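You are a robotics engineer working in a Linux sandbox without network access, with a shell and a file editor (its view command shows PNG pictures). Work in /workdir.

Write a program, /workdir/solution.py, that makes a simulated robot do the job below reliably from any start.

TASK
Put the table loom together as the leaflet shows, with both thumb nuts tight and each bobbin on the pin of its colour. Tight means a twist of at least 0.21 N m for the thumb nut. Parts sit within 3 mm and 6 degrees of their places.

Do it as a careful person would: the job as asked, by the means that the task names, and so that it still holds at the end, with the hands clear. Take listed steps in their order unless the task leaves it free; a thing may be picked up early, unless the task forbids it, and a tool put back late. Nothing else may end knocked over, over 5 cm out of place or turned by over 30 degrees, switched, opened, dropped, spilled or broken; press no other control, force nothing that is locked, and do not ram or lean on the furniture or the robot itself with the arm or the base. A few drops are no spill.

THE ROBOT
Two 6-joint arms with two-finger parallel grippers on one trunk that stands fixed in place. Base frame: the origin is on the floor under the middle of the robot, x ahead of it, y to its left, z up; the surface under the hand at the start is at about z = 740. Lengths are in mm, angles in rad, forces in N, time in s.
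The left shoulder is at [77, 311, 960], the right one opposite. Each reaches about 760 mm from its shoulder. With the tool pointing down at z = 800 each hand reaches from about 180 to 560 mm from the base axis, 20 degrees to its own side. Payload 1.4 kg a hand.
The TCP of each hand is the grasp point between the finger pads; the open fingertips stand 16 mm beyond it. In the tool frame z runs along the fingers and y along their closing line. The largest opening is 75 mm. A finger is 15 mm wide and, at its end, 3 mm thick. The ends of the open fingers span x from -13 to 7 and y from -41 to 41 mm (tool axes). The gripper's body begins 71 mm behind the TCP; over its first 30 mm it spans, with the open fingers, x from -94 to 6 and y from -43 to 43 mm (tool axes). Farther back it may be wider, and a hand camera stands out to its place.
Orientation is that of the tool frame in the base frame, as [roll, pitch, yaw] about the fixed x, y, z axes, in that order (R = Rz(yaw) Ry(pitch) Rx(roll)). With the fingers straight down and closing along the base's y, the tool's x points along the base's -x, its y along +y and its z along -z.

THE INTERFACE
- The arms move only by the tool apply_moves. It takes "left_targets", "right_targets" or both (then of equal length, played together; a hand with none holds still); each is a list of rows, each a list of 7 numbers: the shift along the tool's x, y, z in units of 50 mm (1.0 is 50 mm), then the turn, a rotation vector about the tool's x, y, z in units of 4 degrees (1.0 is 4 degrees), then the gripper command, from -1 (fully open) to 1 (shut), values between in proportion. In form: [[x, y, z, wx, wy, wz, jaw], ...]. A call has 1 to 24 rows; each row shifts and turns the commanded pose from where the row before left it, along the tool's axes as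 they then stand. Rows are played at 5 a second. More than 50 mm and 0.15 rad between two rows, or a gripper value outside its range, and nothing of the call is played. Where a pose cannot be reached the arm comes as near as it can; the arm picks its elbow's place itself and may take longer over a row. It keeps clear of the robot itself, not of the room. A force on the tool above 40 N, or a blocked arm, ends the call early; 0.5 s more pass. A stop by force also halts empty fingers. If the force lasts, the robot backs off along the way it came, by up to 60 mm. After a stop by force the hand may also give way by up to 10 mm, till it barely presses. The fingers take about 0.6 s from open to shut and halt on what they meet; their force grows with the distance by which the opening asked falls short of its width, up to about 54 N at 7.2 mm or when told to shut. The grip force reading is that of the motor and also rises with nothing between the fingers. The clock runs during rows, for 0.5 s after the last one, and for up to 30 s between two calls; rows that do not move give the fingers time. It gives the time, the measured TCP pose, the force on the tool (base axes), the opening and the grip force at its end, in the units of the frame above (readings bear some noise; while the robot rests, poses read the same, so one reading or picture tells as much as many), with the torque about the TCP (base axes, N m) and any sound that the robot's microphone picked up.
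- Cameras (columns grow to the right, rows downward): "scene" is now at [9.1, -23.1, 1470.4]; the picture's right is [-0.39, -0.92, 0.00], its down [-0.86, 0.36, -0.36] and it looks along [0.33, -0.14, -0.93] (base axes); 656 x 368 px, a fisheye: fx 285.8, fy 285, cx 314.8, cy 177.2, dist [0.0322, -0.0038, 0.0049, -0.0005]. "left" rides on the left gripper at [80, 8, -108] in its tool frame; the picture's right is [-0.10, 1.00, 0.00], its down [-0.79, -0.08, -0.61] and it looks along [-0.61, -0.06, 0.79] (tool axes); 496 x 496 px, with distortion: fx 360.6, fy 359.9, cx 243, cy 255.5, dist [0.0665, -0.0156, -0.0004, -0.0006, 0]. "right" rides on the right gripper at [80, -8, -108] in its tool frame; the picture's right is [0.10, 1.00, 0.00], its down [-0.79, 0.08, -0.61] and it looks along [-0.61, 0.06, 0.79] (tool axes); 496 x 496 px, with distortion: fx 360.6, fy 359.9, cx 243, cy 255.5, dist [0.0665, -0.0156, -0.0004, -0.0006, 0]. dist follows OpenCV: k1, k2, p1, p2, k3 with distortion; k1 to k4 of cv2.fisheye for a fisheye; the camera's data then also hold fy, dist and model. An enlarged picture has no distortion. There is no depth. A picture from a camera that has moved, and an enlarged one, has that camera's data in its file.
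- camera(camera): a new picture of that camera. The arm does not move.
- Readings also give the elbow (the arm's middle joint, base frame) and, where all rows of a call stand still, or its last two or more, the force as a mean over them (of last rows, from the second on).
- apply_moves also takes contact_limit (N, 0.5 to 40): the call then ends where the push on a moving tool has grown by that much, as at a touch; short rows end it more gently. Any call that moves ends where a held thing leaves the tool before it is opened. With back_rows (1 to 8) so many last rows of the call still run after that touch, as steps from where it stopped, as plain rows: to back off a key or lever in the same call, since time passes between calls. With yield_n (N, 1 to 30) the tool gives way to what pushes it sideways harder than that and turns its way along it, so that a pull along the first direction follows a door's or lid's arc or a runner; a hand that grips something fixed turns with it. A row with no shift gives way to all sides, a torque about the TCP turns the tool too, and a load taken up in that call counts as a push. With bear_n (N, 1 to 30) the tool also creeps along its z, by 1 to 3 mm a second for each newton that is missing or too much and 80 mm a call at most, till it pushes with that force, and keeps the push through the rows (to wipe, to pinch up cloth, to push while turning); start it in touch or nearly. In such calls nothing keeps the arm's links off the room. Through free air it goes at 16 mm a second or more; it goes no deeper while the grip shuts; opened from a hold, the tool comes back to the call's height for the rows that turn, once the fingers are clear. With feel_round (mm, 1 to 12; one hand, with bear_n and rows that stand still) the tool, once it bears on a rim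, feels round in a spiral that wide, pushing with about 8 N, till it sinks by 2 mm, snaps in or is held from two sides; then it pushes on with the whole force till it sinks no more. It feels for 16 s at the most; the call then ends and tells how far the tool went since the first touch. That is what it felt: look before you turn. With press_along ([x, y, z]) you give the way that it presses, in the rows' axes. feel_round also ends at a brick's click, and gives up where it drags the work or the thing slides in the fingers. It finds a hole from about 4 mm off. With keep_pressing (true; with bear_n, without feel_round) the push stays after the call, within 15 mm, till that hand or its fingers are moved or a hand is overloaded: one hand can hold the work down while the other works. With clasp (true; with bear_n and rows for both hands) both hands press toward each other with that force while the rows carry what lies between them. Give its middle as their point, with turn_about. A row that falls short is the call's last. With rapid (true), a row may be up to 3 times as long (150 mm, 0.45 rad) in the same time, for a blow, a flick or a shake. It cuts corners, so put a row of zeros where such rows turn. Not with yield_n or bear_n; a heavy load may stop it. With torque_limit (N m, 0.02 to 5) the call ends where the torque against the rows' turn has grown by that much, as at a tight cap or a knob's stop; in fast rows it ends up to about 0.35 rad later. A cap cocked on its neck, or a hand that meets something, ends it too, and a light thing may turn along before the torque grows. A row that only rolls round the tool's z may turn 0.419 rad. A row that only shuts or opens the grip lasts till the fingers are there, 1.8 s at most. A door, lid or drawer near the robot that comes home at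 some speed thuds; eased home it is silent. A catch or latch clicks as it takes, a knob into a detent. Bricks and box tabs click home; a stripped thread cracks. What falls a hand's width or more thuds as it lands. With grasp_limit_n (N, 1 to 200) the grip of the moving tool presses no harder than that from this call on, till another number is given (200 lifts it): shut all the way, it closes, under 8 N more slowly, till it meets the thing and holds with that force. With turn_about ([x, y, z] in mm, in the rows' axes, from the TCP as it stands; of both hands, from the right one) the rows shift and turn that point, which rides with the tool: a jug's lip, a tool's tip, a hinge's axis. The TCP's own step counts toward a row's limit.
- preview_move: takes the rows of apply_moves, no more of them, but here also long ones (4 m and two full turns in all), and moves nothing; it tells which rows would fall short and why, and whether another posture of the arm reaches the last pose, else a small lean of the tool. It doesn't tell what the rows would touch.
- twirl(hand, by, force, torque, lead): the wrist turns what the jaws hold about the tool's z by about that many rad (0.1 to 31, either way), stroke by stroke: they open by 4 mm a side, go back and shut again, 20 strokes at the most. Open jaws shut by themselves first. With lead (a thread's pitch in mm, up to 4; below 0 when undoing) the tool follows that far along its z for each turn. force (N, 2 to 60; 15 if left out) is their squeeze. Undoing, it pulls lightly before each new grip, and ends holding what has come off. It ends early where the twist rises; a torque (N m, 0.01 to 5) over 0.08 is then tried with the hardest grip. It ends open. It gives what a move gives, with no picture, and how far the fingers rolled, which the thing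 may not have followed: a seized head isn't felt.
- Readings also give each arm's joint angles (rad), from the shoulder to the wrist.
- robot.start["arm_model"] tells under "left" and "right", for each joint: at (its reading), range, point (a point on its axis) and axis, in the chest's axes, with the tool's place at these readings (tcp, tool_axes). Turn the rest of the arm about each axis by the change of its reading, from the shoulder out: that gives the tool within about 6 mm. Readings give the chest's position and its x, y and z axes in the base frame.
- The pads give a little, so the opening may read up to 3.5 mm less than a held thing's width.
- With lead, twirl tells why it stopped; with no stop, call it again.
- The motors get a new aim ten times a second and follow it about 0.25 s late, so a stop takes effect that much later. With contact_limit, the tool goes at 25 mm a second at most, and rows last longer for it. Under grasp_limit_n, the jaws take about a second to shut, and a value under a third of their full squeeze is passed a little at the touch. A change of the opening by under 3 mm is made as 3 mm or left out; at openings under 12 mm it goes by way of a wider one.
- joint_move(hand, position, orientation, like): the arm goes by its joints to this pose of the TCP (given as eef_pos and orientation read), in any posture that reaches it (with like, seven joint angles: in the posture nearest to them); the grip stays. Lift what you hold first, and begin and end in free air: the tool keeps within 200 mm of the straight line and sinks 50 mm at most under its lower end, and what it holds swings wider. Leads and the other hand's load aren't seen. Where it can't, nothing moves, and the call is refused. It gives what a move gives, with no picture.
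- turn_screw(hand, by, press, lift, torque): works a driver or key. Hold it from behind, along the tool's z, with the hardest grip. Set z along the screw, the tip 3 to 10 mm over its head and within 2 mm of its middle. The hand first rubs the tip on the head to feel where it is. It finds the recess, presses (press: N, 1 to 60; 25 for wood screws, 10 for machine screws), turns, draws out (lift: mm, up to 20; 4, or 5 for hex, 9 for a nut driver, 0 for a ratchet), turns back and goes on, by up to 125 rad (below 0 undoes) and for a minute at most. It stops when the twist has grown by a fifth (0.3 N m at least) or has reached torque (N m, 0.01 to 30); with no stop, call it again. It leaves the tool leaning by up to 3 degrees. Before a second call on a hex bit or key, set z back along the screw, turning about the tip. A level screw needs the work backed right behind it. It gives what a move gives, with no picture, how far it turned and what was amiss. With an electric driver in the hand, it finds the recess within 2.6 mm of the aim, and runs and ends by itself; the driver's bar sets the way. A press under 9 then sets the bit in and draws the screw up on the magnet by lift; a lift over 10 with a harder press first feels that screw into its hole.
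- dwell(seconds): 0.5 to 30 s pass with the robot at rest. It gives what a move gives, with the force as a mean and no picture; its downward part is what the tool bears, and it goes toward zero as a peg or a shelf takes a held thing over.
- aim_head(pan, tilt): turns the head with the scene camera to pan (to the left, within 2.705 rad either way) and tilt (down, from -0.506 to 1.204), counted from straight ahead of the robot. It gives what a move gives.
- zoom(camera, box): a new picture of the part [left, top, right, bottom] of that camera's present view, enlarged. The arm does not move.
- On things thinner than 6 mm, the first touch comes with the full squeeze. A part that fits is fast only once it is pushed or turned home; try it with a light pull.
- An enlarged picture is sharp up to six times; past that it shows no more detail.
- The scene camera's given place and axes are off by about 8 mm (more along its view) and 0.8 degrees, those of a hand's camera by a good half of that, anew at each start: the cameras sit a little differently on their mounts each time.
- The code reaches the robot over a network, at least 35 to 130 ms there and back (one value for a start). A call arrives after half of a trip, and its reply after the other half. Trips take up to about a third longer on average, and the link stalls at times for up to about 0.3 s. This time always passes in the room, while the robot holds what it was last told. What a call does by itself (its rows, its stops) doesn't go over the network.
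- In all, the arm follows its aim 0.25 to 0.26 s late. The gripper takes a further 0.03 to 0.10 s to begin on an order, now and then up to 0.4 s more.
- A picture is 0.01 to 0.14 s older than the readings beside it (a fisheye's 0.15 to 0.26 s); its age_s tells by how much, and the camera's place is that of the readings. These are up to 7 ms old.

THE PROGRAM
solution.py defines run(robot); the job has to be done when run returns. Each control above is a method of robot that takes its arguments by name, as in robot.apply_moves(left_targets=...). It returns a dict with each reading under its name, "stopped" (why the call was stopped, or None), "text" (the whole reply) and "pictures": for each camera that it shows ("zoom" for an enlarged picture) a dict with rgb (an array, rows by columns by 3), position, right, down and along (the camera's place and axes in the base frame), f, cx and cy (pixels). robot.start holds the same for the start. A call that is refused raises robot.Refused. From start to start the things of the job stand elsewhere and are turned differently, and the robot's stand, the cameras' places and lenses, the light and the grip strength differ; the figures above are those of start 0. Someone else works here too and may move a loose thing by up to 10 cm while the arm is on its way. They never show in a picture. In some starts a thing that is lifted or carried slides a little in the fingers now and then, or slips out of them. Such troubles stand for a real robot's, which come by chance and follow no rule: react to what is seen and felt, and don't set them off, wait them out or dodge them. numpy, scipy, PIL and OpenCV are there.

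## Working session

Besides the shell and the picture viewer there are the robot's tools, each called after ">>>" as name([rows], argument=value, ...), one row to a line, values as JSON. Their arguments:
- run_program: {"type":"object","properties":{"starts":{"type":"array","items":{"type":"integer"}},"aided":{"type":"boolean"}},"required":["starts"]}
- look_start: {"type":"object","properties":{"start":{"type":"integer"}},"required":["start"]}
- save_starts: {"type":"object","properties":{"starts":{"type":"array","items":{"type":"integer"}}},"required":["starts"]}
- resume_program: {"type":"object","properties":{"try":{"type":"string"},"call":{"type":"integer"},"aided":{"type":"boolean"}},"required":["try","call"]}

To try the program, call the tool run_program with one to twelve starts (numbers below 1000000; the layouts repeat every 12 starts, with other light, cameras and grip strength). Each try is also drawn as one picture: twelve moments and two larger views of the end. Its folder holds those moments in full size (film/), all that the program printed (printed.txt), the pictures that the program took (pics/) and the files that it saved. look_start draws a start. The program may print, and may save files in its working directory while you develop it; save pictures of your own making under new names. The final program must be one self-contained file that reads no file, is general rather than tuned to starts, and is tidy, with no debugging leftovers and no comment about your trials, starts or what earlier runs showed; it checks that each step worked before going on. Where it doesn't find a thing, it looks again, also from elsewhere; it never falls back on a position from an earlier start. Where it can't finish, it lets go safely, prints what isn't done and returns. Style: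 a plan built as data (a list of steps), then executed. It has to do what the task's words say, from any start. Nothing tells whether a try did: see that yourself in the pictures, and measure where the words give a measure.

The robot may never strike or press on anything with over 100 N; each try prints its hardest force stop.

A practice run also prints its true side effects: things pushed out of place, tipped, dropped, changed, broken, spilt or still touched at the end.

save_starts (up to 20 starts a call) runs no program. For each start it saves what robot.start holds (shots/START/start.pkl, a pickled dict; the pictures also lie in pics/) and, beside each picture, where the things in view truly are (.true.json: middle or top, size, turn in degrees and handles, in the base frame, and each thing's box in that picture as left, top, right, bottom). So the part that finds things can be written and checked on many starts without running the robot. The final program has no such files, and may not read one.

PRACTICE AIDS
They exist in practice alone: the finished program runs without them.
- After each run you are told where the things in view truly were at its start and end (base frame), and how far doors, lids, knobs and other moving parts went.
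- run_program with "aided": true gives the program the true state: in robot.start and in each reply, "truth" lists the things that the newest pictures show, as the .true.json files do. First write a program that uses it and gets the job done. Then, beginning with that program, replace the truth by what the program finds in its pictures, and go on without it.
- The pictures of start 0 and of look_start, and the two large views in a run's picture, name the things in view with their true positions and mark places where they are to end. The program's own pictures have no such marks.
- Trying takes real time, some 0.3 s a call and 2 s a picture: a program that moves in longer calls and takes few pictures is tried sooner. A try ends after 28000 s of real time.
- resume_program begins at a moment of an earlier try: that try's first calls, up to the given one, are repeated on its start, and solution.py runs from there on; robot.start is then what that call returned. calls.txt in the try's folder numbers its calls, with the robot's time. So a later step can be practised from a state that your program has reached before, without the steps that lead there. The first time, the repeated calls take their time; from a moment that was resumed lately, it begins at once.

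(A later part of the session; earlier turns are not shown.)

```bash
cd /workdir; cat src/45_* src/50_* src/60_*
```

```text
# ---------------------------------------------------------------------------
# Ways to hold each kind of part
# ---------------------------------------------------------------------------

DOWN = np.diag([-1.0, 1.0, -1.0])
PAD_MIDDLE = np.array([-2.0, 0.0, 5.0])
PAD_POINTS = np.array([(x, 0, z) for z in np.arange(14.0, -10, -2.5) for x in np.arange(5, 0.83 * z - 18, -2.5)])
FINGER_POINTS = finger_points()


def tools_apply(tools, points):
    """Points of the tool, for each of many tool poses."""
    return points @ tools[:, :3, :3].transpose(0, 2, 1) + tools[:, None, :3, 3]


def spins(count, axis=EZ):
    return [pose(r=rot(axis * a)) for a in np.arange(count) * 2 * np.pi / count]


class Kind:
    """A kind of part: its shape, the turns that leave it alike, and its grips as tool poses in its frame.

    Each pinch is a turn (degrees) that takes y to its closing line, a width, and places for the pads' middle,
    with a price for each.
    """

    def __init__(self, shape, alike, pinches):
        self.shape, self.alike = SHAPES[shape], np.array(alike)
        grips, widths, prices = [], [], []
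        for (turn, width, places), lean in itertools.product(pinches, np.arange(-180, 180, 7.5) * DEG):
            turn = rot(np.multiply(turn, DEG))
            frame = turn @ rot(-EY * lean) @ DOWN
            for x, z, price in places:
                grips.append(pose(turn @ (x, 0, z) - frame @ PAD_MIDDLE, frame))
                widths.append(width)
                prices.append(price)
        grips, widths = np.array(grips), np.array(widths, float)
        across = grips[:, None, :3, 1] * widths[:, None, None] / 2
        pads, fingers = tools_apply(grips, PAD_POINTS), tools_apply(grips, FINGER_POINTS[::2] * (1, 0, 1))
        palm = palm_balls(0)
        touch = np.min([(self.distance(pads + side * (across - unit(across))) < 0).sum(1) for side in (-1, 1)], 0)
        room = np.min([self.distance(fingers + side * (across + 2 * unit(across))).min(1) for side in (-1, 1)], 0)
        keep = (touch >= 8) & (room > 0.3) & ((self.distance(tools_apply(grips, palm[:, :3])) - palm[:, 3]).min(1) > 6)
        self.grips, self.widths, self.prices = grips[keep], widths[keep], (prices + 14 / np.maximum(touch, 1))[keep]
        spans = (np.linspace(a, b, 2 + int((b - a) // 14)) for a, b in zip(self.shape.low, self.shape.high))
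        grid = np.array(list(itertools.product(*spans)))
        self.points = np.vstack([grid[self.shape.distance(grid) < 5], self.shape.corners[::5]])

    def distance(self, points):
        return self.shape.distance(points.reshape(-1, 3)).reshape(points.shape[:-1])


def places(xs, zs, price=0.0, per_mm=0.0):
    return [(x, z, price + per_mm * abs(x)) for x in xs for z in zs]


def kinds():
    square = (0, 0, 0)
    barrel = places((-45, -20, 0), (0, 3, 5), per_mm=0.015)
    return {
        'side': Kind('side', spins(2), [(square, 16, places((-38, -20, 0, 20), (66, 74), per_mm=0.015)
                                         + places((-76, -60), (52,), per_mm=0.02) + places((-77,), (70,), per_mm=0.02))]),
        'heddle': Kind('heddle', spins(2), [(square, 10, places((-52, -40, -20, 0), (109,), per_mm=0.01)
                                             + places((-55,), (80, 95), 0.8))]),
        'warp roller': Kind('roller', [a @ b for a in spins(2) for b in spins(45, EX)],
                            [(square, 32.6, barrel), (square, 23.4, places((-91, -94), (0, 2), 1.0))]),
        'kilim roller': Kind('roller', spins(2), [((roll, 0, 0), 32.6, barrel) for roll in range(-40, 41, 10)]),
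        'rail': Kind('rail', spins(2), [(square, 18, places((-76, -60, -45, -38, -30, -22, 0), (8, 10, 12), 0, 0.015))]),
        'nut': Kind('nut', spins(48), [(square, 28.4, places((0,), (10, 12, 14, 16)))]),
        'bobbin': Kind('bobbin', spins(36), [(square, 27.5, places((0,), (26, 33)))]),
        'comb': Kind('comb', spins(2), [(square, 12, places((-13, 0), (28,)))]
                     + [((0, 0, bearing), 19, places((0,), (66, 76), 0.6)) for bearing in range(0, 180, 15)])}


def clearance(balls, things, limit=40.0):
    """The least distance from the table and from things, for each row of balls (centre and radius)."""
    centres, radii = balls[..., :3].reshape(-1, 3), balls[..., 3].ravel()
    least = np.minimum(centres[:, 2] - TABLE_Z - radii, limit)
    for thing in things:
        own = apply(inv(thing.world), centres)
        near = np.maximum(thing.shape.low - own, own - thing.shape.high).max(1) - radii < least
        if near.any():
            least[near] = np.minimum(least[near], thing.shape.distance(own[near]) - radii[near])
    return least.reshape(balls.shape[:-1]).min(-1)


# ---------------------------------------------------------------------------
# One arm: moving its true pose, by rows of apply_moves
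# ---------------------------------------------------------------------------

OPEN = 75.0


def camera_pose(picture):
    axes = np.array([picture['right'], picture['down'], picture['along']]).T
    return pose(picture['position'], Rotation.from_matrix(axes).as_matrix())


def between(a, b, step, turn):
    """Poses on the straight way from a to b, without a."""
    way = gap(a, b)
    count = max(1, int(np.ceil(max(np.linalg.norm(way[:3]) / step, np.linalg.norm(way[3:]) / turn))))
    return [nudge(a, way * i / count) for i in range(1, count + 1)]


class Arm:
    FRICTION = np.array([0.002, 0.007, 0.005, 0.005, 0.003, 0.003])     # how far each joint trails its command
    RUN_IN = np.array([0.009, 0.012, 0.012, 0.015, 0.012, 0.012])       # the way that it needs to trail steadily

    def __init__(self, robot, name):
        self.robot, self.name = robot, name
        self.side = 1 if name == 'left' else -1
        start = robot.start
        self.link = Linkage(start['arm_model'][name], pose(start['chest position'], np.array(start['chest axes']).T))
        self.calibration = Calibration(self.link)
        self.hand = Node(name, np.eye(4), palm_shape(), margin=2)
        self.fingers = [Node('finger', np.eye(4), finger_shape(side), self.hand, margin=1.3) for side in (-1, 1)]
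        self.limbs = [Node('limb', np.eye(4), limb_shape(length), margin=5) for length in self.link.lengths]
        self.q = self.held = self.stopped = None
        self.parked = False
        self.read(start)
        self.command, self.aim, self.bias, self.opening = self.reading, self.q, np.zeros(6), self.width
        self.lens = start['pictures'][name]
        self.camera = Node('camera', inv(self.reading) @ camera_pose(self.lens), parent=self.hand)

    @property
    def body(self):
        return [self.hand, *self.fingers, *self.limbs]

    def read(self, reply):
        self.reading = pose(reply[self.name + '_eef_pos'],
                            Rotation.from_euler('xyz', reply[self.name + '_orientation']).as_matrix())
        q = np.array(reply[self.name + '_joint angles'])[JOINTS]
        if self.q is not None:
            self.calibration.moved(q - self.q)
        self.q, self.width, self.stopped = q, reply[self.name + '_width'], reply.get('stopped')
        self.force, self.torque = np.array(reply[self.name + '_force']), np.array(reply[self.name + '_torque'])
        self.hand.local = self.calibration.predict(q)[0]
        for finger, side in zip(self.fingers, (-1, 1)):
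            finger.local = pose((0, side * self.width / 2, 0))
        joints = self.link.forward(q)[1]
        for limb, a, b in zip(self.limbs, joints[1:], joints[2:]):
            along, across = unit(b - a), unit(np.cross(b - a, b - joints[0] + EZ))
            limb.local = pose(a, np.array([along, across, np.cross(along, across)]).T)

    @property
    def aimed(self):
        """The true pose that the arm was last sent to."""
        return self.calibration.predict(self.aim)[0]

    def play(self, path, opening=None, touching=False, **options):
        """Go through joint angles; the opening is one for all or one for each. False if the arm was stopped."""
        openings = np.broadcast_to(self.opening if opening is None else opening, len(path))
        targets, last, sense = [], self.command, self.calibration.sense
        for q, width in zip(path, openings):
            if not touching:
                sense[:] = np.clip(sense + (q - self.aim) / 0.002, -1, 1)
            target = nudge(self.link.forward(q + sense * self.FRICTION)[0], self.bias)
            targets += [(m, width) for m in between(last, target, 49, 0.148)]
            last, self.aim = target, q
        self.opening, self.parked = openings[-1], False
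        for first in range(0, len(targets), 24):
            rows, passed = [], []
            for target, width in targets[first:first + 24]:
                step = inv(self.command) @ target
                rows.append([*(step[:3, 3] / 50), *(rotvec(step[:3, :3]) / (4 * DEG)), 1 - 2 * width / OPEN])
                passed += between(self.command, target, 1, 0.004)
                self.command = target
            self.read(self.robot.apply_moves(**{self.name + '_targets': np.array(rows).tolist()}, **options))
            if self.stopped:
                misses = [np.linalg.norm(gap(m, self.reading) * (1, 1, 1, 150, 150, 150)) for m in passed]
                self.command = self.reading if 'measured' in self.stopped else passed[np.argmin(misses)]
                self.aim = self.q
                log(f'  STOPPED {self.name}: {self.stopped} F {self.force}')  #DEV
                return False
        return True

    def take_up_lag(self):
        """From here on, lead the commands by what the tool now falls short."""
        lag = gap(self.link.forward(self.q)[0], self.link.forward(self.aim)[0])
        log('    lag', dg(lag), 'bias', dg(self.bias), 'sense', self.calibration.sense)  #DEV
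        self.bias, self.aim = self.bias + lag, self.q

    def line(self, *goals, step=25.0, turn=0.1):
        """Joint angles along straight ways through true poses."""
        ends = (self.aimed, *goals)
        return [self.calibration.aim(m) for a, b in zip(ends, ends[1:]) for m in between(a, b, step, turn)]

    def descent(self, goal, top, bottom=0.0):
        """Joint angles straight down over a pose, each joint coming from one side so that it trails steadily."""
        aim = self.calibration.aim
        side = np.sign(aim(raised(goal, 10)) - aim(goal) - 0.002 * self.calibration.sense + 1e-9)
        count = 4 + int((top - bottom) // 14)
        path = np.array([aim(raised(goal, bottom + (top - bottom) * s ** 1.4)) for s in np.linspace(1, 0, count)])
        extra = side * np.maximum(self.RUN_IN - side * (path[0] - path[2]), 0)
        path[:2] += np.outer((1, 0.4), extra)
        return [path[0], *path, path[-1]]

    def balls(self, tools, widths, slack=0.0):
        """For many tool poses: reach to spare, room to the joints' ends, and balls that cover hand and arm."""
        _, spare, room, arm = self.link.inverse(tools)
        reach = np.broadcast_to(widths, len(tools))[:, None] / 2 + slack * (FINGER_POINTS[:, 1] > 0)
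        fingers = [tools_apply(tools, (FINGER_POINTS + reach[..., None] * EY) * (1, side, 1)) for side in (-1, 1)]
        palm = palm_balls(self.side)
        centres = np.concatenate([*fingers, tools_apply(tools, palm[:, :3]), arm[..., :3]], 1)
        radii = np.r_[np.zeros(len(FINGER_POINTS) * 2), palm[:, 3] + 3, arm[0, :, 3] + 3]
        return spare, room, np.concatenate([centres, np.broadcast_to(radii[:, None], (*centres.shape[:2], 1))], 2)

    def clearances(self, tools, width, things):
        """For many tool poses: how far the hand, the arm and what they hold are from things."""
        balls = self.balls(tools, width)[2]
        if self.held:
            carried = tools_apply(tools @ self.held.local, self.held.kind.points)
            balls = np.concatenate([balls, np.pad(carried, ((0, 0), (0, 0), (0, 1)))], 1)
        return clearance(balls, things)

    def free_height(self, goal, width, things, least):
        """How far over a pose the hand and what it holds are well clear of everything."""
        heights = np.arange(least, 160.0, 4)
        free = self.clearances(np.array([raised(goal, h) for h in heights]), width, things) > 11
        return heights[free.argmax()]

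    def prices(self, tools, widths, slack, things, rise):
        """How awkward each tool pose is to work at and to rise from; infinite where it cannot be done."""
        higher = tools.copy()
        higher[:, 2, 3] += rise
        spare, room = np.min([self.link.inverse(t)[1:3] for t in (tools, higher)], 0)
        prices = np.full(len(tools), np.inf)
        able = np.flatnonzero((spare > 7) & (room > 0.07))
        for some in np.array_split(able, 1 + len(able) // 300) if len(able) else ():
            balls = self.balls(tools[some], widths[some], slack)[2]
            clear = clearance(balls, things, 8.0)
            price = 4 * np.exp(-spare[some] / 14) + 3 * np.exp(-room[some] / 0.12) + 3 * np.exp(-clear / 1.5)
            prices[some] = np.where(clear > 0.4, price + 0.6 * (1 + tools[some, 2, 2]), np.inf)
        return prices

    def lifted(self, tool, level):
        """A pose raised to a level, and drawn toward the shoulder where that is out of reach."""
        tool = raised(tool, max(0, level - tool[2, 3]))
        back = unit((self.link.points[0] - tool[:3, 3]) * (1, 1, 0))
        for _ in range(40):
            if self.link.inverse(tool[None])[1][0] > 9:
                break
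            tool = shifted(tool, 4 * back)
        return tool

    def route(self, goal, things, width):
        """Joint angles that go up, over and down to a true pose, as low as is safe; None if there is no way."""
        start, best = self.aimed, (8.0, None)
        for level in np.arange(min(start[2, 3], goal[2, 3]), 1100, 12):
            ups = [self.lifted(m, level) for m in (start, goal)]
            a, b = self.link.inverse(np.array(ups))[0]
            count = 1 + int(max(np.linalg.norm(gap(*ups)[:3]) / 15, np.abs(a - b).max() / 0.05))
            tools = np.array([self.link.forward(q)[0] for q in np.linspace(a, b, count + 1)])
            clear = self.clearances(tools, width, things).min()
            if self.link.inverse(tools)[2].min() > 0.03 and clear > best[0] + 1:
                best = (clear, ups)
                if clear > 24:
                    break
        if best[1] is None:
            return None
        up, over = best[1]
        a, b = self.calibration.aim(up), self.calibration.aim(over)
        count = 1 + int(max(np.linalg.norm(gap(up, over)[:3]) / 38, np.abs(a - b).max() / 0.11,
                            np.linalg.norm(gap(up, over)[3:]) / 0.13))
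        down = [self.calibration.aim(m) for m in between(over, goal, 22, 0.1)]
        return self.line(up, step=35) + [a] + list(np.linspace(a, b, count + 1)[1:]) + [b] + down


# ---------------------------------------------------------------------------
# The bench: where everything is, kept up by pictures
# ---------------------------------------------------------------------------

RESTING = spread((0.6, 0.6, 0.2), (0.15, 0.15, 0.5))
HELD = spread((1.0, 0.3, 1.0), (0.7, 1.5, 0.7))


def fisheye_pixel(picture, point):
    c = apply(inv(camera_pose(picture)), point)
    angle = np.arctan2(np.hypot(*c[:2]), c[2])
    bent = angle * (1 + np.dot(picture['dist'][:4], angle ** np.array([2, 4, 6, 8])))
    return (picture['cx'], picture['cy']) + bent * unit(c[:2]) * (picture['f'], picture['fy'])


class Bench:
    def __init__(self, robot):
        self.robot = robot
        self.kinds = kinds()
        self.arms = [Arm(robot, name) for name in ('left', 'right')]
        self.things, self.fences = [], []
        self.board = self.fisheye = self.head = None

    def other(self, arm):
        return self.arms[arm is self.arms[0]]

    def blockers(self):
        return self.things + [node for arm in self.arms for node in arm.body]

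    def obstacles(self, *but):
        return [thing for thing in self.things if thing not in but] + self.fences

    def raise_head(self):
        self.robot.aim_head(pan=0.0, tilt=0.95)
        self.fisheye = self.robot.camera(camera='scene')['pictures']['scene']

    def zoom(self, camera, lens, middle, half):
        size = np.array(lens['rgb'].shape[1::-1])
        u, v = np.clip(middle, half, size - half).round().astype(int).tolist()
        return self.robot.zoom(camera=camera, box=[u - half, v - half, u + half, v + half])['pictures']['zoom']

    def glance(self, point, half=54):
        """An enlarged picture of a place by the head's camera."""
        data = self.zoom('scene', self.fisheye, fisheye_pixel(self.fisheye, point), half)
        if self.head is None:
            self.head = Node('head', camera_pose(data), cov=spread(8, 0.8))
        return Picture(data, self.head)

    def shoot(self, arm, point=None, span=150.0):
        """A picture by a hand's camera: all that it sees, or enlarged round a point."""
        size = np.array(arm.lens['rgb'].shape[1::-1])
        middle, half = size / 2, int(size.min()) // 2
        if point is not None:
            c = apply(inv(arm.camera.world), point)
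            middle = (arm.lens['cx'], arm.lens['cy']) + arm.lens['f'] * c[:2] / max(c[2], 1)
            half = min(half, int(arm.lens['f'] * span / np.linalg.norm(c)))
        return Picture(self.zoom(arm.name, arm.lens, middle, half), arm.camera)

    def find_mount(self, arm):
        """Measure where a hand's camera sits, from its own fingers."""
        arm.camera.cov = spread(3.5, 0.5)
        fit = Fit([self.shoot(arm)], arm.fingers, [arm.camera], arm.fingers).run()
        show(fit, f'mount {arm.name} {fit.support(*arm.fingers)[0]:.2f}')  #DEV
        return fit.support(*arm.fingers)[0] > 0.6

    def look(self, arm, focus=None, doubt=None, watched=False):
        """Fit the hand, and a part that it holds or is near, to new pictures; returns the part's support."""
        arms, pictures = [arm], [self.shoot(arm)]
        if watched and self.other(arm).parked:
            arms.append(self.other(arm))
            pictures.append(self.shoot(arms[1], apply(focus.world, focus.shape.middle) - 25 * EZ))
        for each in arms:
            each.hand.cov = each.calibration.doubt(each.q)
        lead = [arm.hand]
        rest = [thing for thing in self.things if thing is not focus and any(p.shows(thing) for p in pictures)]
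        for thing in rest:
            thing.local = thing.anchor
        if focus:
            lead.append(focus)
            usual, focus.cov = focus.cov, focus.cov if doubt is None else doubt
        fit = Fit(pictures, lead[1:] + rest, lead + [a.hand for a in arms[1:]] + rest, self.blockers())
        fit.run(lead=len(lead))
        for each in arms:
            each.calibration.learn(each.q, each.hand.local, fit.cov_of(each.hand))
        show(fit, f'look {arm.name} hand {dg(fit.strain()[:6])} rest {np.round(fit.support(*rest), 2)}' + (f' {focus.name} {dg(fit.strain()[6:12])} {np.round(fit.support(focus), 2)}' if focus else ''))  #DEV
        if focus:
            focus.cov, focus.anchor = usual, focus.local
            return fit.support(focus)[0]
        return fit.support(*rest)[0]
```

```bash
cd /workdir; cat src/70_* src/90_*; cat dev/hooks.py dev/e3.py dev/e4.py dev/offline.py dev/lib.py; cat /tmp/a.py
```

```text
# ---------------------------------------------------------------------------
# Picking and placing
# ---------------------------------------------------------------------------

class Setback(Exception):
    """Something did not go as meant; the step is begun again from what is then seen."""


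class Seat:
    """Where a part is to sit: on what (None: the table), how deep it goes in, and the half sizes of a tight mouth."""

    def __init__(self, base, local, depth=0.0, mouth=None):
        self.base, self.local, self.depth, self.mouth = base, local, depth, mouth

    @property
    def world(self):
        return self.local if self.base is None else self.base.world @ self.local

    def alike(self, turn):
        return Seat(self.base, self.local @ turn, self.depth, self.mouth)


class Leg:
    """One carrying of a part: the arm, the grip's number, the part's alike turn for it, and the seat."""

    def __init__(self, price, arm, grip, turn, seat):
        self.price, self.arm, self.grip, self.turn, self.seat = price, arm, grip, turn, seat


class Builder:
    PICK_SLACK, PLACE_SLACK = 6.0, 2.5
    REGRIP_PRICE = 1.5

    def __init__(self, bench):
        self.bench = bench

    # -- choosing --

    def rate(self, arm, part, where, slack, rise):
        """For each grip of a part at a pose: the price of its easiest alike turn, and that turn."""
        kind = part.kind
        aside = Node('hand', self.post(self.bench.other(arm)), arm.hand.shape)
        tools = where @ kind.alike[:, None] @ kind.grips[None]
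        prices = arm.prices(tools.reshape(-1, 4, 4), np.tile(kind.widths, len(kind.alike)), slack,
                            self.bench.obstacles(part) + [aside], rise).reshape(len(kind.alike), -1)
        return prices.min(0), kind.alike[prices.argmin(0)]

    def best_leg(self, part, picks, seat):
        legs = []
        for arm, (pick, turns) in zip(self.bench.arms, picks):
            if np.isfinite(pick).any():
                put, ends = self.rate(arm, part, seat.world, self.PLACE_SLACK, seat.depth + 22)
                prices = pick + put + part.kind.prices
                i = prices.argmin()
                legs.append(Leg(prices[i], arm, i, turns[i], seat.alike(ends[i])))
        return min(legs, key=lambda leg: leg.price, default=Leg(np.inf, *[None] * 4))

    def next_leg(self, part, seat, stages):
        """The first leg of the easiest way to a seat: straight there, or by a place to grip anew."""
        def picks(where):
            return [self.rate(arm, part, where, self.PICK_SLACK, 35) for arm in self.bench.arms]

        first = picks(part.world)
        best = self.best_leg(part, first, seat)
        log(f'  direct {best.price:.1f}')  #DEV
        for stage in stages if best.price > 2 * self.REGRIP_PRICE + 2 else ():
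            leg = self.best_leg(part, first, stage)
            if leg.price + self.REGRIP_PRICE < best.price:
                leg.price += self.REGRIP_PRICE + self.best_leg(part, picks(stage.world), seat).price
                best = min(best, leg, key=lambda each: each.price)
        if not np.isfinite(best.price):
            raise Setback(f'no grip brings the {part.name} to its place')
        log(f'  leg {best.price:.1f} {best.arm.name} pick', desc(best.arm, part.world @ best.turn @ part.kind.grips[best.grip]), 'put', desc(best.arm, best.seat.world @ part.kind.grips[best.grip]), 'grip', part.kind.grips[best.grip][:3, 3])  #DEV
        return best

    # -- moving --

    def go(self, arm, path, opening=None, **options):
        if not arm.play(path, opening, **options):
            raise Setback(arm.stopped)

    def around(self, arm):
        return self.bench.obstacles(arm.held) + self.bench.other(arm).body

    def way(self, arm, goal, width):
        path = arm.route(goal, self.around(arm), max(arm.width, width))
        if path is None:
            raise Setback('there is no free way')
        return path

    def arrive(self, arm, goal, least, opening=None):
        """Go over a pose, as low as is well clear of everything; returns that height."""
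        width = opening or arm.width
        height = arm.free_height(goal, width, self.around(arm), least)
        path = self.way(arm, raised(goal, height + 18), width)
        self.go(arm, path, opening)
        self.go(arm, arm.descent(goal, height + 18, height))
        arm.take_up_lag()
        return height

    def post(self, arm):
        """Where a hand stands aside, with its camera on the loom."""
        target = self.bench.board.at + (15, 0, 60)
        eye = np.array([335, 0.3 * target[1] + arm.side * 455, 1060])
        sight = rot(EZ * arm.side * 14 * DEG) @ unit(target - eye)
        across = unit(np.cross(EZ, sight))
        axes = np.array([np.cross(across, sight), across, sight]).T @ rot(EY * 25 * DEG)
        return pose(eye - axes @ arm.camera.local[:3, 3], axes)

    def park(self, arm):
        if not arm.parked:
            self.go(arm, self.way(arm, self.post(arm), OPEN), OPEN)
            arm.parked = True
            self.bench.look(arm)

    def slack(self, arm, tool, width, part, most):
        """How far the fingers can open on each side of a part."""
        things = self.bench.obstacles(part)
        for slack in np.arange(most, 2.9, -1.0):
            if clearance(arm.balls(tool[None], width, slack)[2][:, :2 * len(FINGER_POINTS)], things).min() > 1.2:
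                return slack
        return self.PLACE_SLACK

    # -- picking --

    def pick(self, arm, part, grip):
        bench, held, width = self.bench, part.kind.grips[grip], part.kind.widths[grip]
        opening = width + 2 * max(self.PICK_SLACK, self.slack(arm, part.world @ held, width, part, 9))
        height = self.arrive(arm, part.world @ held, 20, opening)
        bench.look(arm, part, spread((2, 2, 0.3), (0.2, 0.2, 2)))
        for attempt in range(3):
            self.go(arm, arm.descent(part.world @ held, height))
            bench.look(arm, part)
            off = gap(part.world @ held, arm.hand.local)
            log('  at grip, off', dg(off))  #DEV
            if abs(off[2]) < 1.6 and np.linalg.norm(off[:3]) < 3:
                break
            arm.take_up_lag()
            height = 16
        off = inv(held) @ inv(part.world) @ arm.hand.local
        self.go(arm, [arm.aim] * 3, 0.0)
        log('  width', arm.width, 'of', width)  #DEV
        if abs(arm.width - width + 1) > 3.5:
            raise Setback('the grip missed')
        part.parent, arm.held = arm.hand, part
        part.anchor = part.local = inv(held @ pose(off[:3, 3] * (1, 0, 1), rot(rotvec(off[:3, :3]) * EY)))
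        part.cov = HELD
        self.go(arm, arm.line(raised(arm.aimed, 32), step=8))
        bench.look(arm, part)

    # -- placing --

    def dipped(self, arm, seat):
        """The poses by which a part enters a tight mouth: tilted, one corner dips in and is drawn into the mouth's."""
        half, axes = np.array(seat.mouth, float), self.bench.board.world[:3, :3]
        way = np.sign((arm.link.points[0] - seat.world[:3, 3]) @ axes)[:2]
        corner = seat.world[:3, 3] + axes @ np.r_[way * half, 0]
        tilt = way * np.clip(0.65 / half, 2.2 * DEG, 7 * DEG)

        def at(x, y, z, share, yaw=0.0):
            leaning = turned(seat.world, corner, share * axes @ (-tilt[1], tilt[0], 0))
            leaning = turned(leaning, seat.world[:3, 3], EZ * yaw * DEG)
            return shifted(leaning, axes @ np.r_[way * (x, y), seat.depth + z])
        return [at(*row) for row in (
            (-2, -2, 5, 1), (-2, -2, 1, 1), (-2, -2, -3, 1), (-2, -2, -7, 1), (-2, 3, -7, 1), (-2, 7, -7, 1), (-2, 9, -7, 1),
            (0.5, 9, -7, 1), (3, 9, -8, 1), (5, 8, -8, 1), (5, 7, -9, 0.66), (4, 5, -10, 0.33), (3, 3, -11, 0),
            (2, 0, -13, 0, 1), (1, -2, -15, 0, -1), (1, 0, -18, 0), (1, 0, -22, 0))]

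    def lowered(self, seat):
        """The poses by which a part goes into a seat that leads it."""
        return [raised(seat.world, h) for h in np.arange(seat.depth + 5, -8, -4.0)]

    def place(self, arm, seat):
        bench, part = self.bench, arm.held

        def tools():
            return [m @ inv(part.local) for m in (self.dipped(arm, seat) if seat.mouth else self.lowered(seat))]

        height = self.arrive(arm, tools()[0], 14)
        bench.look(arm, part, spread(2, 3), watched=True)
        for attempt in range(8):
            self.go(arm, arm.descent(tools()[0], height))
            arm.take_up_lag()
            bench.look(arm, part, watched=True)
            off = gap(tools()[0] @ part.local, part.world)
            log('  over seat, off', dg(off), truth_of(bench, part))  #DEV
            height = 18
            if np.abs(off[:2]).max() > 1.2 + 0.2 * attempt or np.abs(off[3:]).max() > DEG:
                continue
            self.go(arm, [arm.calibration.aim(m) for m in tools()[1:]], touching=True)
            off = gap(seat.world, part.world)
            log('  pressed, off', dg(off), 'F', arm.force)  #DEV
            if off[2] < 3.5:
                return self.release(arm, seat)
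            self.go(arm, arm.line(raised(tools()[0], height), step=8))
        raise Setback(f'the {part.name} does not go in')

    def release(self, arm, seat):
        """Let a part go where it sits, and rise from it."""
        part, here = arm.held, arm.hand.local
        opening = arm.width + 2 * self.slack(arm, here, arm.width, part, 8)
        rest = arm.calibration.aim(here)
        self.go(arm, [rest] * 5, [0, 0, opening, opening, opening], touching=True)
        arm.held, part.parent = None, seat.base
        part.anchor = part.local = seat.local
        part.cov = RESTING
        height = arm.free_height(here, opening, self.around(arm), 24)
        self.go(arm, arm.line(raised(here, height + 6), step=10))
        self.bench.look(arm, part, spread(2, 2), watched=True)
        log('  released, off', dg(gap(seat.world, part.world)), truth_of(self.bench, part))  #DEV

    def carry(self, part, seat, stages):
        """Bring a part to a seat."""
        for _ in range(3):
            leg = self.next_leg(part, seat, stages)
            self.park(self.bench.other(leg.arm))
            part.anchor = part.local = part.local @ leg.turn
            self.pick(leg.arm, part, leg.grip)
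            self.place(leg.arm, leg.seat)
            if np.linalg.norm(leg.seat.world[:3, 3] - seat.world[:3, 3]) < 1:
                return
        raise Setback(f'the {part.name} does not get to its place')


# ---------------------------------------------------------------------------
# The plan, in the leaflet's order
# ---------------------------------------------------------------------------

SUNK = BOARD_TOP - TENON
ROLLER_Z = SUNK + SIDE_TOP - NOTCH_DEPTH + AXLE
ACROSS = 90 * DEG

PLAN = [
    dict(name='right side', part='side', on='board', at=flat(FRAME_X, -SIDE_Y, SUNK), depth=TENON, mouth=(65, 8)),
    dict(name='left side', part='side', on='board', at=flat(FRAME_X, SIDE_Y, SUNK), depth=TENON, mouth=(65, 8)),
    dict(name='heddle', part='heddle', on='board', at=flat(FRAME_X, 0, SUNK, ACROSS), depth=TENON, mouth=(5, 60)),
    dict(name='warp roller', part='warp roller', on='board', at=flat(FRAME_X + NOTCH_X, 0, ROLLER_Z, ACROSS),
         depth=NOTCH_DEPTH),
    dict(name='kilim roller', part='kilim roller', on='board', at=flat(FRAME_X - NOTCH_X, 0, ROLLER_Z, ACROSS),
         depth=NOTCH_DEPTH),
    dict(name='right rail', part='rail', on='right side', at=flat(0, 0, SIDE_TOP), depth=STUD_TOP - SIDE_TOP),
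    dict(name='left rail', part='rail', on='left side', at=flat(0, 0, SIDE_TOP), depth=STUD_TOP - SIDE_TOP),
]


# ======================= DEV =======================
import os, pickle, time
np.set_printoptions(precision=1, suppress=True, linewidth=220)
_T = {'f': None, 'n': 0, 'calls': 0, 't0': time.time(), 'rt': 0.0, 'clock': 0}
def dg(g): return np.r_[g[:3], np.asarray(g[3:6]) / DEG]
def log(*a):
    if _T['f'] is None: _T['f'] = open('trace.txt', 'w', buffering=1)
    print(f"[{_T['calls']:3d} {time.time() - _T['t0']:4.0f}s]", *a, file=_T['f'])
def show(fit, text):
    _T['n'] += 1
    log(f"  p{_T['n']:03d}", text)
    os.makedirs('ov', exist_ok=True)
    for k, pic in enumerate(fit.pictures):
        s = 1.5
        im = cv2.resize(pic.rgb[..., ::-1], None, fx=s, fy=s, interpolation=cv2.INTER_CUBIC)
        for p in fit.probes:
            if p.picture is pic:
                for (u, v), m in zip((p.pixels() + .5) * s - .5, p.miss):
                    cv2.circle(im, (int(round(u * 8)), int(round(v * 8))), 8, (0, 255, 0) if abs(m) < 1 else (255, 0, 255), -1, cv2.LINE_AA, 3)
        cv2.imwrite(f"ov/p{_T['n']:03d}{'' if k == 0 else k}.jpg", im, [1, 88])
class Rec:
    def __init__(s, robot): s.r = robot; s.start = robot.start; s.Refused = robot.Refused; s.log = [('start', {}, robot.start)]; s.last = robot.start; s.keep = False
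    def __getattr__(s, n):
        def f(**k):
            t = time.time(); r = getattr(s.r, n)(**k); _T['calls'] += 1; _T['rt'] += time.time() - t; s.last = r
            if s.keep: s.log.append((n, k, r))
            for line in r.get('text', '').split('\n'):
                if 'sound' in line.lower() or 'heard' in line.lower(): log('  HEARD', line[:200])
            return r
        return f
def truth_survey(b):
    """Dev only: first poses from the truth, refined by the head's camera."""
    b.raise_head(); truth = [t for t in b.robot.last['truth'] if 'board' not in t['name'] and 'frame' not in t['name']]
    y = [t for t in truth if 'heddle' in t['name']][0]['centre'][1]
    truth += [dict(name='board', centre=(585, y - 165, 0), yaw=-90), dict(name='frame tray', centre=(560, y + 100, 0), yaw=-90)]
    for t in truth:
        k = [k for k in SHAPES if k in t['name']]
        if not k: continue
        k = k[0]; x, y, z = t['centre']; yaw = t['yaw'] * DEG + (np.pi / 2 if k in ('board', 'side', 'rail', 'tray') else 0)
        z0 = 759.9 if k == 'roller' else 740 if k in ('board', 'tray') else 743.6
        n = Node(t['name'], flat(x, y, z0, yaw), SHAPES[k], cov=RESTING); n.kind = b.kinds.get(t['name'], b.kinds.get(k)); b.things.append(n)
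        if k == 'board': b.board = n; n.cov = spread((.3, .3, .01), (.01, .01, .1))
    yb = b.board.at[1]
    pics = [b.glance((570, yb + d, 760)) for d in (0, 265, -260)]
    Fit(pics, b.things, [b.head], b.blockers()).run()
    f = Fit(pics, b.things, [b.head] + b.things, b.blockers()); f.refine(); show(f, 'survey')
    for n in b.things: n.anchor = n.local
    s = Shape(); s.block((155, 220), (-185, 185), (0, 260)); b.fences.append(Node('leaflet', b.board.local, s.finish()))
def save_state(b, name='state'):
    idx = lambda n: None if n is None else b.things.index(n) if n in b.things else n.name
    d = dict(calls=_T['calls'], fisheye=b.fisheye, head=b.head.local, start=b.robot.start0 if 'start0' in b.robot.__dict__ else b.robot.start,
             things=[dict(name=t.name, local=t.local, anchor=t.anchor, cov=t.cov, parent=idx(t.parent), shape=[k for k in SHAPES if SHAPES[k] is t.shape][0],
                          kind=([k for k in b.kinds if b.kinds[k] is getattr(t, 'kind', None)] + [None])[0],
                          extra={k: v for k, v in t.__dict__.items() if k in ('colour', 'mounted', 'lost', 'step')}) for t in b.things],
             fences=[(f.name, f.world, f.shape.low, f.shape.high) for f in b.fences], extra={k: v for k, v in b.__dict__.items() if k in ('pins',)},
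             arms=[dict(state=a.calibration.state, cov=a.calibration.cov, cam=a.camera.local, held=idx(a.held), sense=a.calibration.sense, hand=a.hand.local, fingers=[f.local for f in a.fingers], limbs=[f.local for f in a.limbs],
                        rest={k: v for k, v in a.__dict__.items() if isinstance(v, (np.ndarray, float, int))}) for a in b.arms])
    pickle.dump(d, open(f"{name}_{_T['calls']}.pkl", 'wb')); log('saved', name, _T['calls'])
def load_state(robot, path):
    d = pickle.load(open(path, 'rb')); robot.start = robot.start0 = d['start']; b = Bench(robot); _T['calls'] = d['calls']
    b.fisheye = d['fisheye']; b.head = Node('head', d['head'], cov=spread(8, .8)); b.__dict__.update(d['extra'])
    for t in d['things']:
        n = Node(t['name'], t['local'], SHAPES[t['shape']], cov=t['cov']); n.anchor = t['anchor']; n.kind = b.kinds.get(t['kind']); n.__dict__.update(t['extra']); b.things.append(n)
        if t['shape'] == 'board': b.board = n
    node = lambda i: None if i is None else b.things[i] if isinstance(i, int) else [a.hand for a in b.arms if a.name == i][0]
    for n, t in zip(b.things, d['things']): n.parent = node(t['parent'])
    for name, m, lo, hi in d['fences']:
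        s = Shape(); s.block(*zip(lo, hi)); b.fences.append(Node(name, m, s.finish()))
    for a, s in zip(b.arms, d['arms']):
        a.calibration.state, a.calibration.cov, a.camera.local, a.held, a.hand.local = s['state'], s['cov'], s['cam'], node(s['held']), s['hand']; a.__dict__.update(s['rest']); a.calibration.sense = s['sense']
        for f, m in zip(a.fingers + a.limbs, s['fingers'] + s['limbs']): f.local = m
    return b
def desc(arm, T):
    q, sp, room, _ = arm.link.inverse(T[None]); z = T[:3, 2]
    return f'{T[:3,3].round()} lean {np.degrees(np.arccos(-z[2])):.0f} az {np.degrees(np.arctan2(z[1],z[0])):.0f} tiltY {np.degrees(np.arcsin(T[2,1])):.0f} spare {sp[0]:.0f} room {room[0]:.2f}'
_run = globals().get('run')
def run(robot):
    import traceback
    _T.update(f=None, n=0, calls=0, t0=time.time(), rt=0.0)
    R = Rec(robot)
    try: (globals().get('experiment') or _run)(R)
    except Exception: log(traceback.format_exc()); print('CRASH', traceback.format_exc()[-300:])
    finally:
        log('end; robot time', round(_T['rt']), 'cpu', round(time.process_time()), 'clock', R.last.get('clock'))
        if R.keep: pickle.dump(R.log, open('log.pkl', 'wb'))
def truth_of(b, part):
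    """truth minus estimate, of the part's middle"""
    key = [k for k in SHAPES if SHAPES[k] is part.shape][0]; mid = apply(part.world, part.shape.middle)
    ts = [t for t in b.robot.last.get('truth') or [] if key in t['name']]
    if not ts: return ''
    t = min(ts, key=lambda t: np.linalg.norm(np.array(t['centre']) - mid))
    return f"truth-est {np.array(t['centre']) - mid}"
def do_steps(b, B, names, save=True):
    done = {t.step: t for t in b.things if getattr(t, 'step', None)}; done['board'] = b.board
    for step in PLAN:
        if step['name'] in done or (names and step['name'] not in names): continue
        log('STEP', step['name'])
        seat = Seat(done[step['on']], step['at'], step['depth'], step.get('mouth'))
        parts = [t for t in b.things if t.kind is b.kinds[step['part']] and not getattr(t, 'step', None)]
        part = min(parts, key=lambda t: np.linalg.norm(t.at - seat.world[:3, 3]))
        stages = [Seat(b.board, flat(FRAME_X - NOTCH_X, 0, ROLLER_Z, ACROSS), NOTCH_DEPTH)] if 'warp' in step['name'] else [] if 'roller' in step['name'] else [Seat(None, flat(380, 0, TABLE_Z, a * DEG)) for a in (0, 30, -30)]
        B.carry(part, seat, stages); part.step = step['name']; done[step['name']] = part
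        if save: save_state(b)
def experiment(R):
    b = Bench(R); truth_survey(b); B = Builder(b)
    for a in b.arms: b.find_mount(a)
    for a in b.arms: B.park(a)
    save_state(b)
    do_steps(b, B, ['right side', 'left side', 'heddle'])
def experiment(R):
    b = Bench(R); L = b.arms[0]; B = Builder(b)
    frame = rot(EZ * 0) @ rot(-EY * 65 * DEG) @ DOWN
    def goal(spare, z=930):
        T = pose((500, -60, z), frame)
        for _ in range(60): T = shifted(T, np.array([.75, -.66, 0]) * (L.link.inverse(T[None])[1][0] - spare) * .6)
        return L.link.inverse(T[None])[0][0]
    a = goal(90); L.play(list(np.linspace(L.aim, a, 22)))
    for sp in (70, 50, 40, 30, 22, 15, 10, 6, 3, 10, 22, 40, 10, 30):
        q = goal(sp); L.play(list(np.linspace(L.aim, q, 4)[1:])); l0 = (L.q - L.aim) * 1000; c0 = R.last['clock']; e0 = dg(gap(L.aimed, L.hand.local))
        L.read(R.dwell(seconds=1.5)); log(sp, 'bend', round(q[2] - L.link.zero[2], 2), c0, l0, e0[:3], 'later', (L.q - L.aim) * 1000, dg(gap(L.aimed, L.hand.local))[:3], R.last['stopped'])
    log(R.last['text'])
    # joint_move
    T = L.link.forward(goal(60))[0]; t = time.time()
    r = R.joint_move(hand='left', position=T[:3, 3].tolist(), orientation=Rotation.from_matrix(T[:3, :3]).as_euler('xyz').tolist()); L.read(r); log('joint_move', r['clock'], time.time() - t, (L.q - goal(60)) * 1000, r['text'][-300:])
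    L.command = T; L.aim = goal(60); q0 = L.q
    L.play([L.aim] * 2, touching=True); log('after', (L.q - L.aim) * 1000)
    T = pose((300, 450, 1000), DOWN); t = time.time()
    r = R.joint_move(hand='left', position=T[:3, 3].tolist(), orientation=Rotation.from_matrix(T[:3, :3]).as_euler('xyz').tolist()); L.read(r); log('joint_move', r['clock'], time.time() - t, (L.q - L.link.solve(T)) * 1000)
exec(open('/workdir/dev/lib.py').read())
_h=open('/workdir/dev/hooks.py').read(); exec(_h[_h.index('def desc('):_h.index('_run =')])
class Fake:
    def __init__(s,k): s.start=pickle.load(open(f'/workdir/shots/{k}/start.pkl','rb'))
def fake_bench(k):
    import json
    b=Bench(Fake(k)); tr=json.load(open(f'/workdir/shots/{k}/pics/000_scene.true.json'))
    tr=tr['things'] if isinstance(tr,dict) and 'things' in tr else tr
    truth=[t for t in tr if 'board' not in t['name'] and 'frame' not in t['name']]
    y = [t for t in truth if 'heddle' in t['name']][0]['centre'][1]
    truth += [dict(name='board', centre=(585, y - 165, 0), yaw=-90), dict(name='frame tray', centre=(560, y + 100, 0), yaw=-90)]
    for t in truth:
        kk = [k for k in SHAPES if k in t['name']]
        if not kk: continue
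        kk = kk[0]; x, y, z = t['centre']; yaw = t['yaw'] * DEG + (np.pi / 2 if kk in ('board', 'side', 'rail', 'tray') else 0)
        z0 = 759.9 if kk == 'roller' else 740 if kk in ('board', 'tray') else 743.6
        n = Node(t['name'], flat(x, y, z0, yaw), SHAPES[kk], cov=RESTING); n.kind = b.kinds.get(t['name'], b.kinds.get(kk)); b.things.append(n)
        if kk == 'board': b.board = n
    s = Shape(); s.block((155, 220), (-185, 185), (0, 260)); b.fences.append(Node('leaflet', b.board.local, s.finish()))
    return b
import glob,pickle,sys,time
sys.path.insert(0,'/workdir/dev')
log=print
def show(f,t): print(t)
for _f in sorted(glob.glob('/workdir/src/*.py')):
    exec(compile(open(_f).read(),_f,'exec'))
from mont import mont
np.set_printoptions(precision=2,suppress=True,linewidth=200)
def campose(d): 
    return pose(d['position'],Rotation.from_matrix(np.array([d['right'],d['down'],d['along']]).T).as_matrix())
def dg(g): return np.r_[g[:3],g[3:]/DEG]
def overlay(fit,pic,scale=2,box=None):
    im=cv2.resize(pic.rgb[...,::-1],None,fx=scale,fy=scale,interpolation=cv2.INTER_CUBIC).copy()
    for p in fit.probes:
        if p.picture is pic:
            miss=p.miss if p.miss is not None else np.zeros(len(p))
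            for (u,v),m in zip((p.pixels()+.5)*scale-.5,miss):
                cv2.circle(im,(int(round(u*8)),int(round(v*8))),9,(0,255,0) if abs(m)<1 else (255,0,255),-1,cv2.LINE_AA,3)
    return im
def loadlog(run): return pickle.load(open(glob.glob(f'/workdir/runs/{run:03d}_*/log.pkl')[0],'rb'))
def true_world(truth):
    out=[]
    for t in truth:
        k=[k for k in SHAPES if k in t['name']]
        if not k: continue
        k=k[0]; x,y,z=t['centre']; yaw=t['yaw']*DEG
        if k in('board','side','rail','tray'): yaw+=np.pi/2
        z0=z if k=='roller' else t['foot_top_z'][0]
        out.append(Node(t['name'],flat(x,y,z0,yaw),SHAPES[k],cov=spread((1,1,.05),(.05,.05,1))))
    return out
exec(open('/workdir/dev/offline.py').read())
np.set_printoptions(precision=1,linewidth=250)
b=fake_bench(0); B=Builder(b)
done={'board':b.board}
for step in PLAN:
    seat = Seat(done[step['on']], step['at'], step['depth'], step.get('mouth'))
    parts = [t for t in b.things if t.kind is b.kinds[step['part']] and not getattr(t, 'step', None)]
    part = min(parts, key=lambda t: np.linalg.norm(t.at - seat.world[:3, 3]))
    if 'rail' in step['name']:
        k=part.kind; print(step['name'],len(k.grips))
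        for arm in b.arms:
            p1,t1=B.rate(arm,part,part.world,6,35); p2,t2=B.rate(arm,part,seat.world,2.5,44); p3,_=B.rate(arm,part,flat(380,0,740),6,35)
            lean=np.degrees(np.arctan2(k.grips[:,0,2],-k.grips[:,2,2])); pad=(k.grips@np.r_[PAD_MIDDLE,1])[:,:3]
            print(arm.name)
            for z in (8,10,12):
              for x in (-76,-45,-22,0):
                m=(abs(pad[:,0]-x)<.1)&(abs(pad[:,2]-z)<.1)&(lean>-1)&(lean<91)
                print(x,z,' '.join(f'{l:.0f}:{a:.1f}/{c:.1f}/{d:.1f}'.replace('inf','-') for l,a,c,d in zip(lean[m],p1[m],p2[m],p3[m])))
        break
    part.parent=seat.base; part.local=seat.local; part.step=1; done[step['name']]=part
```

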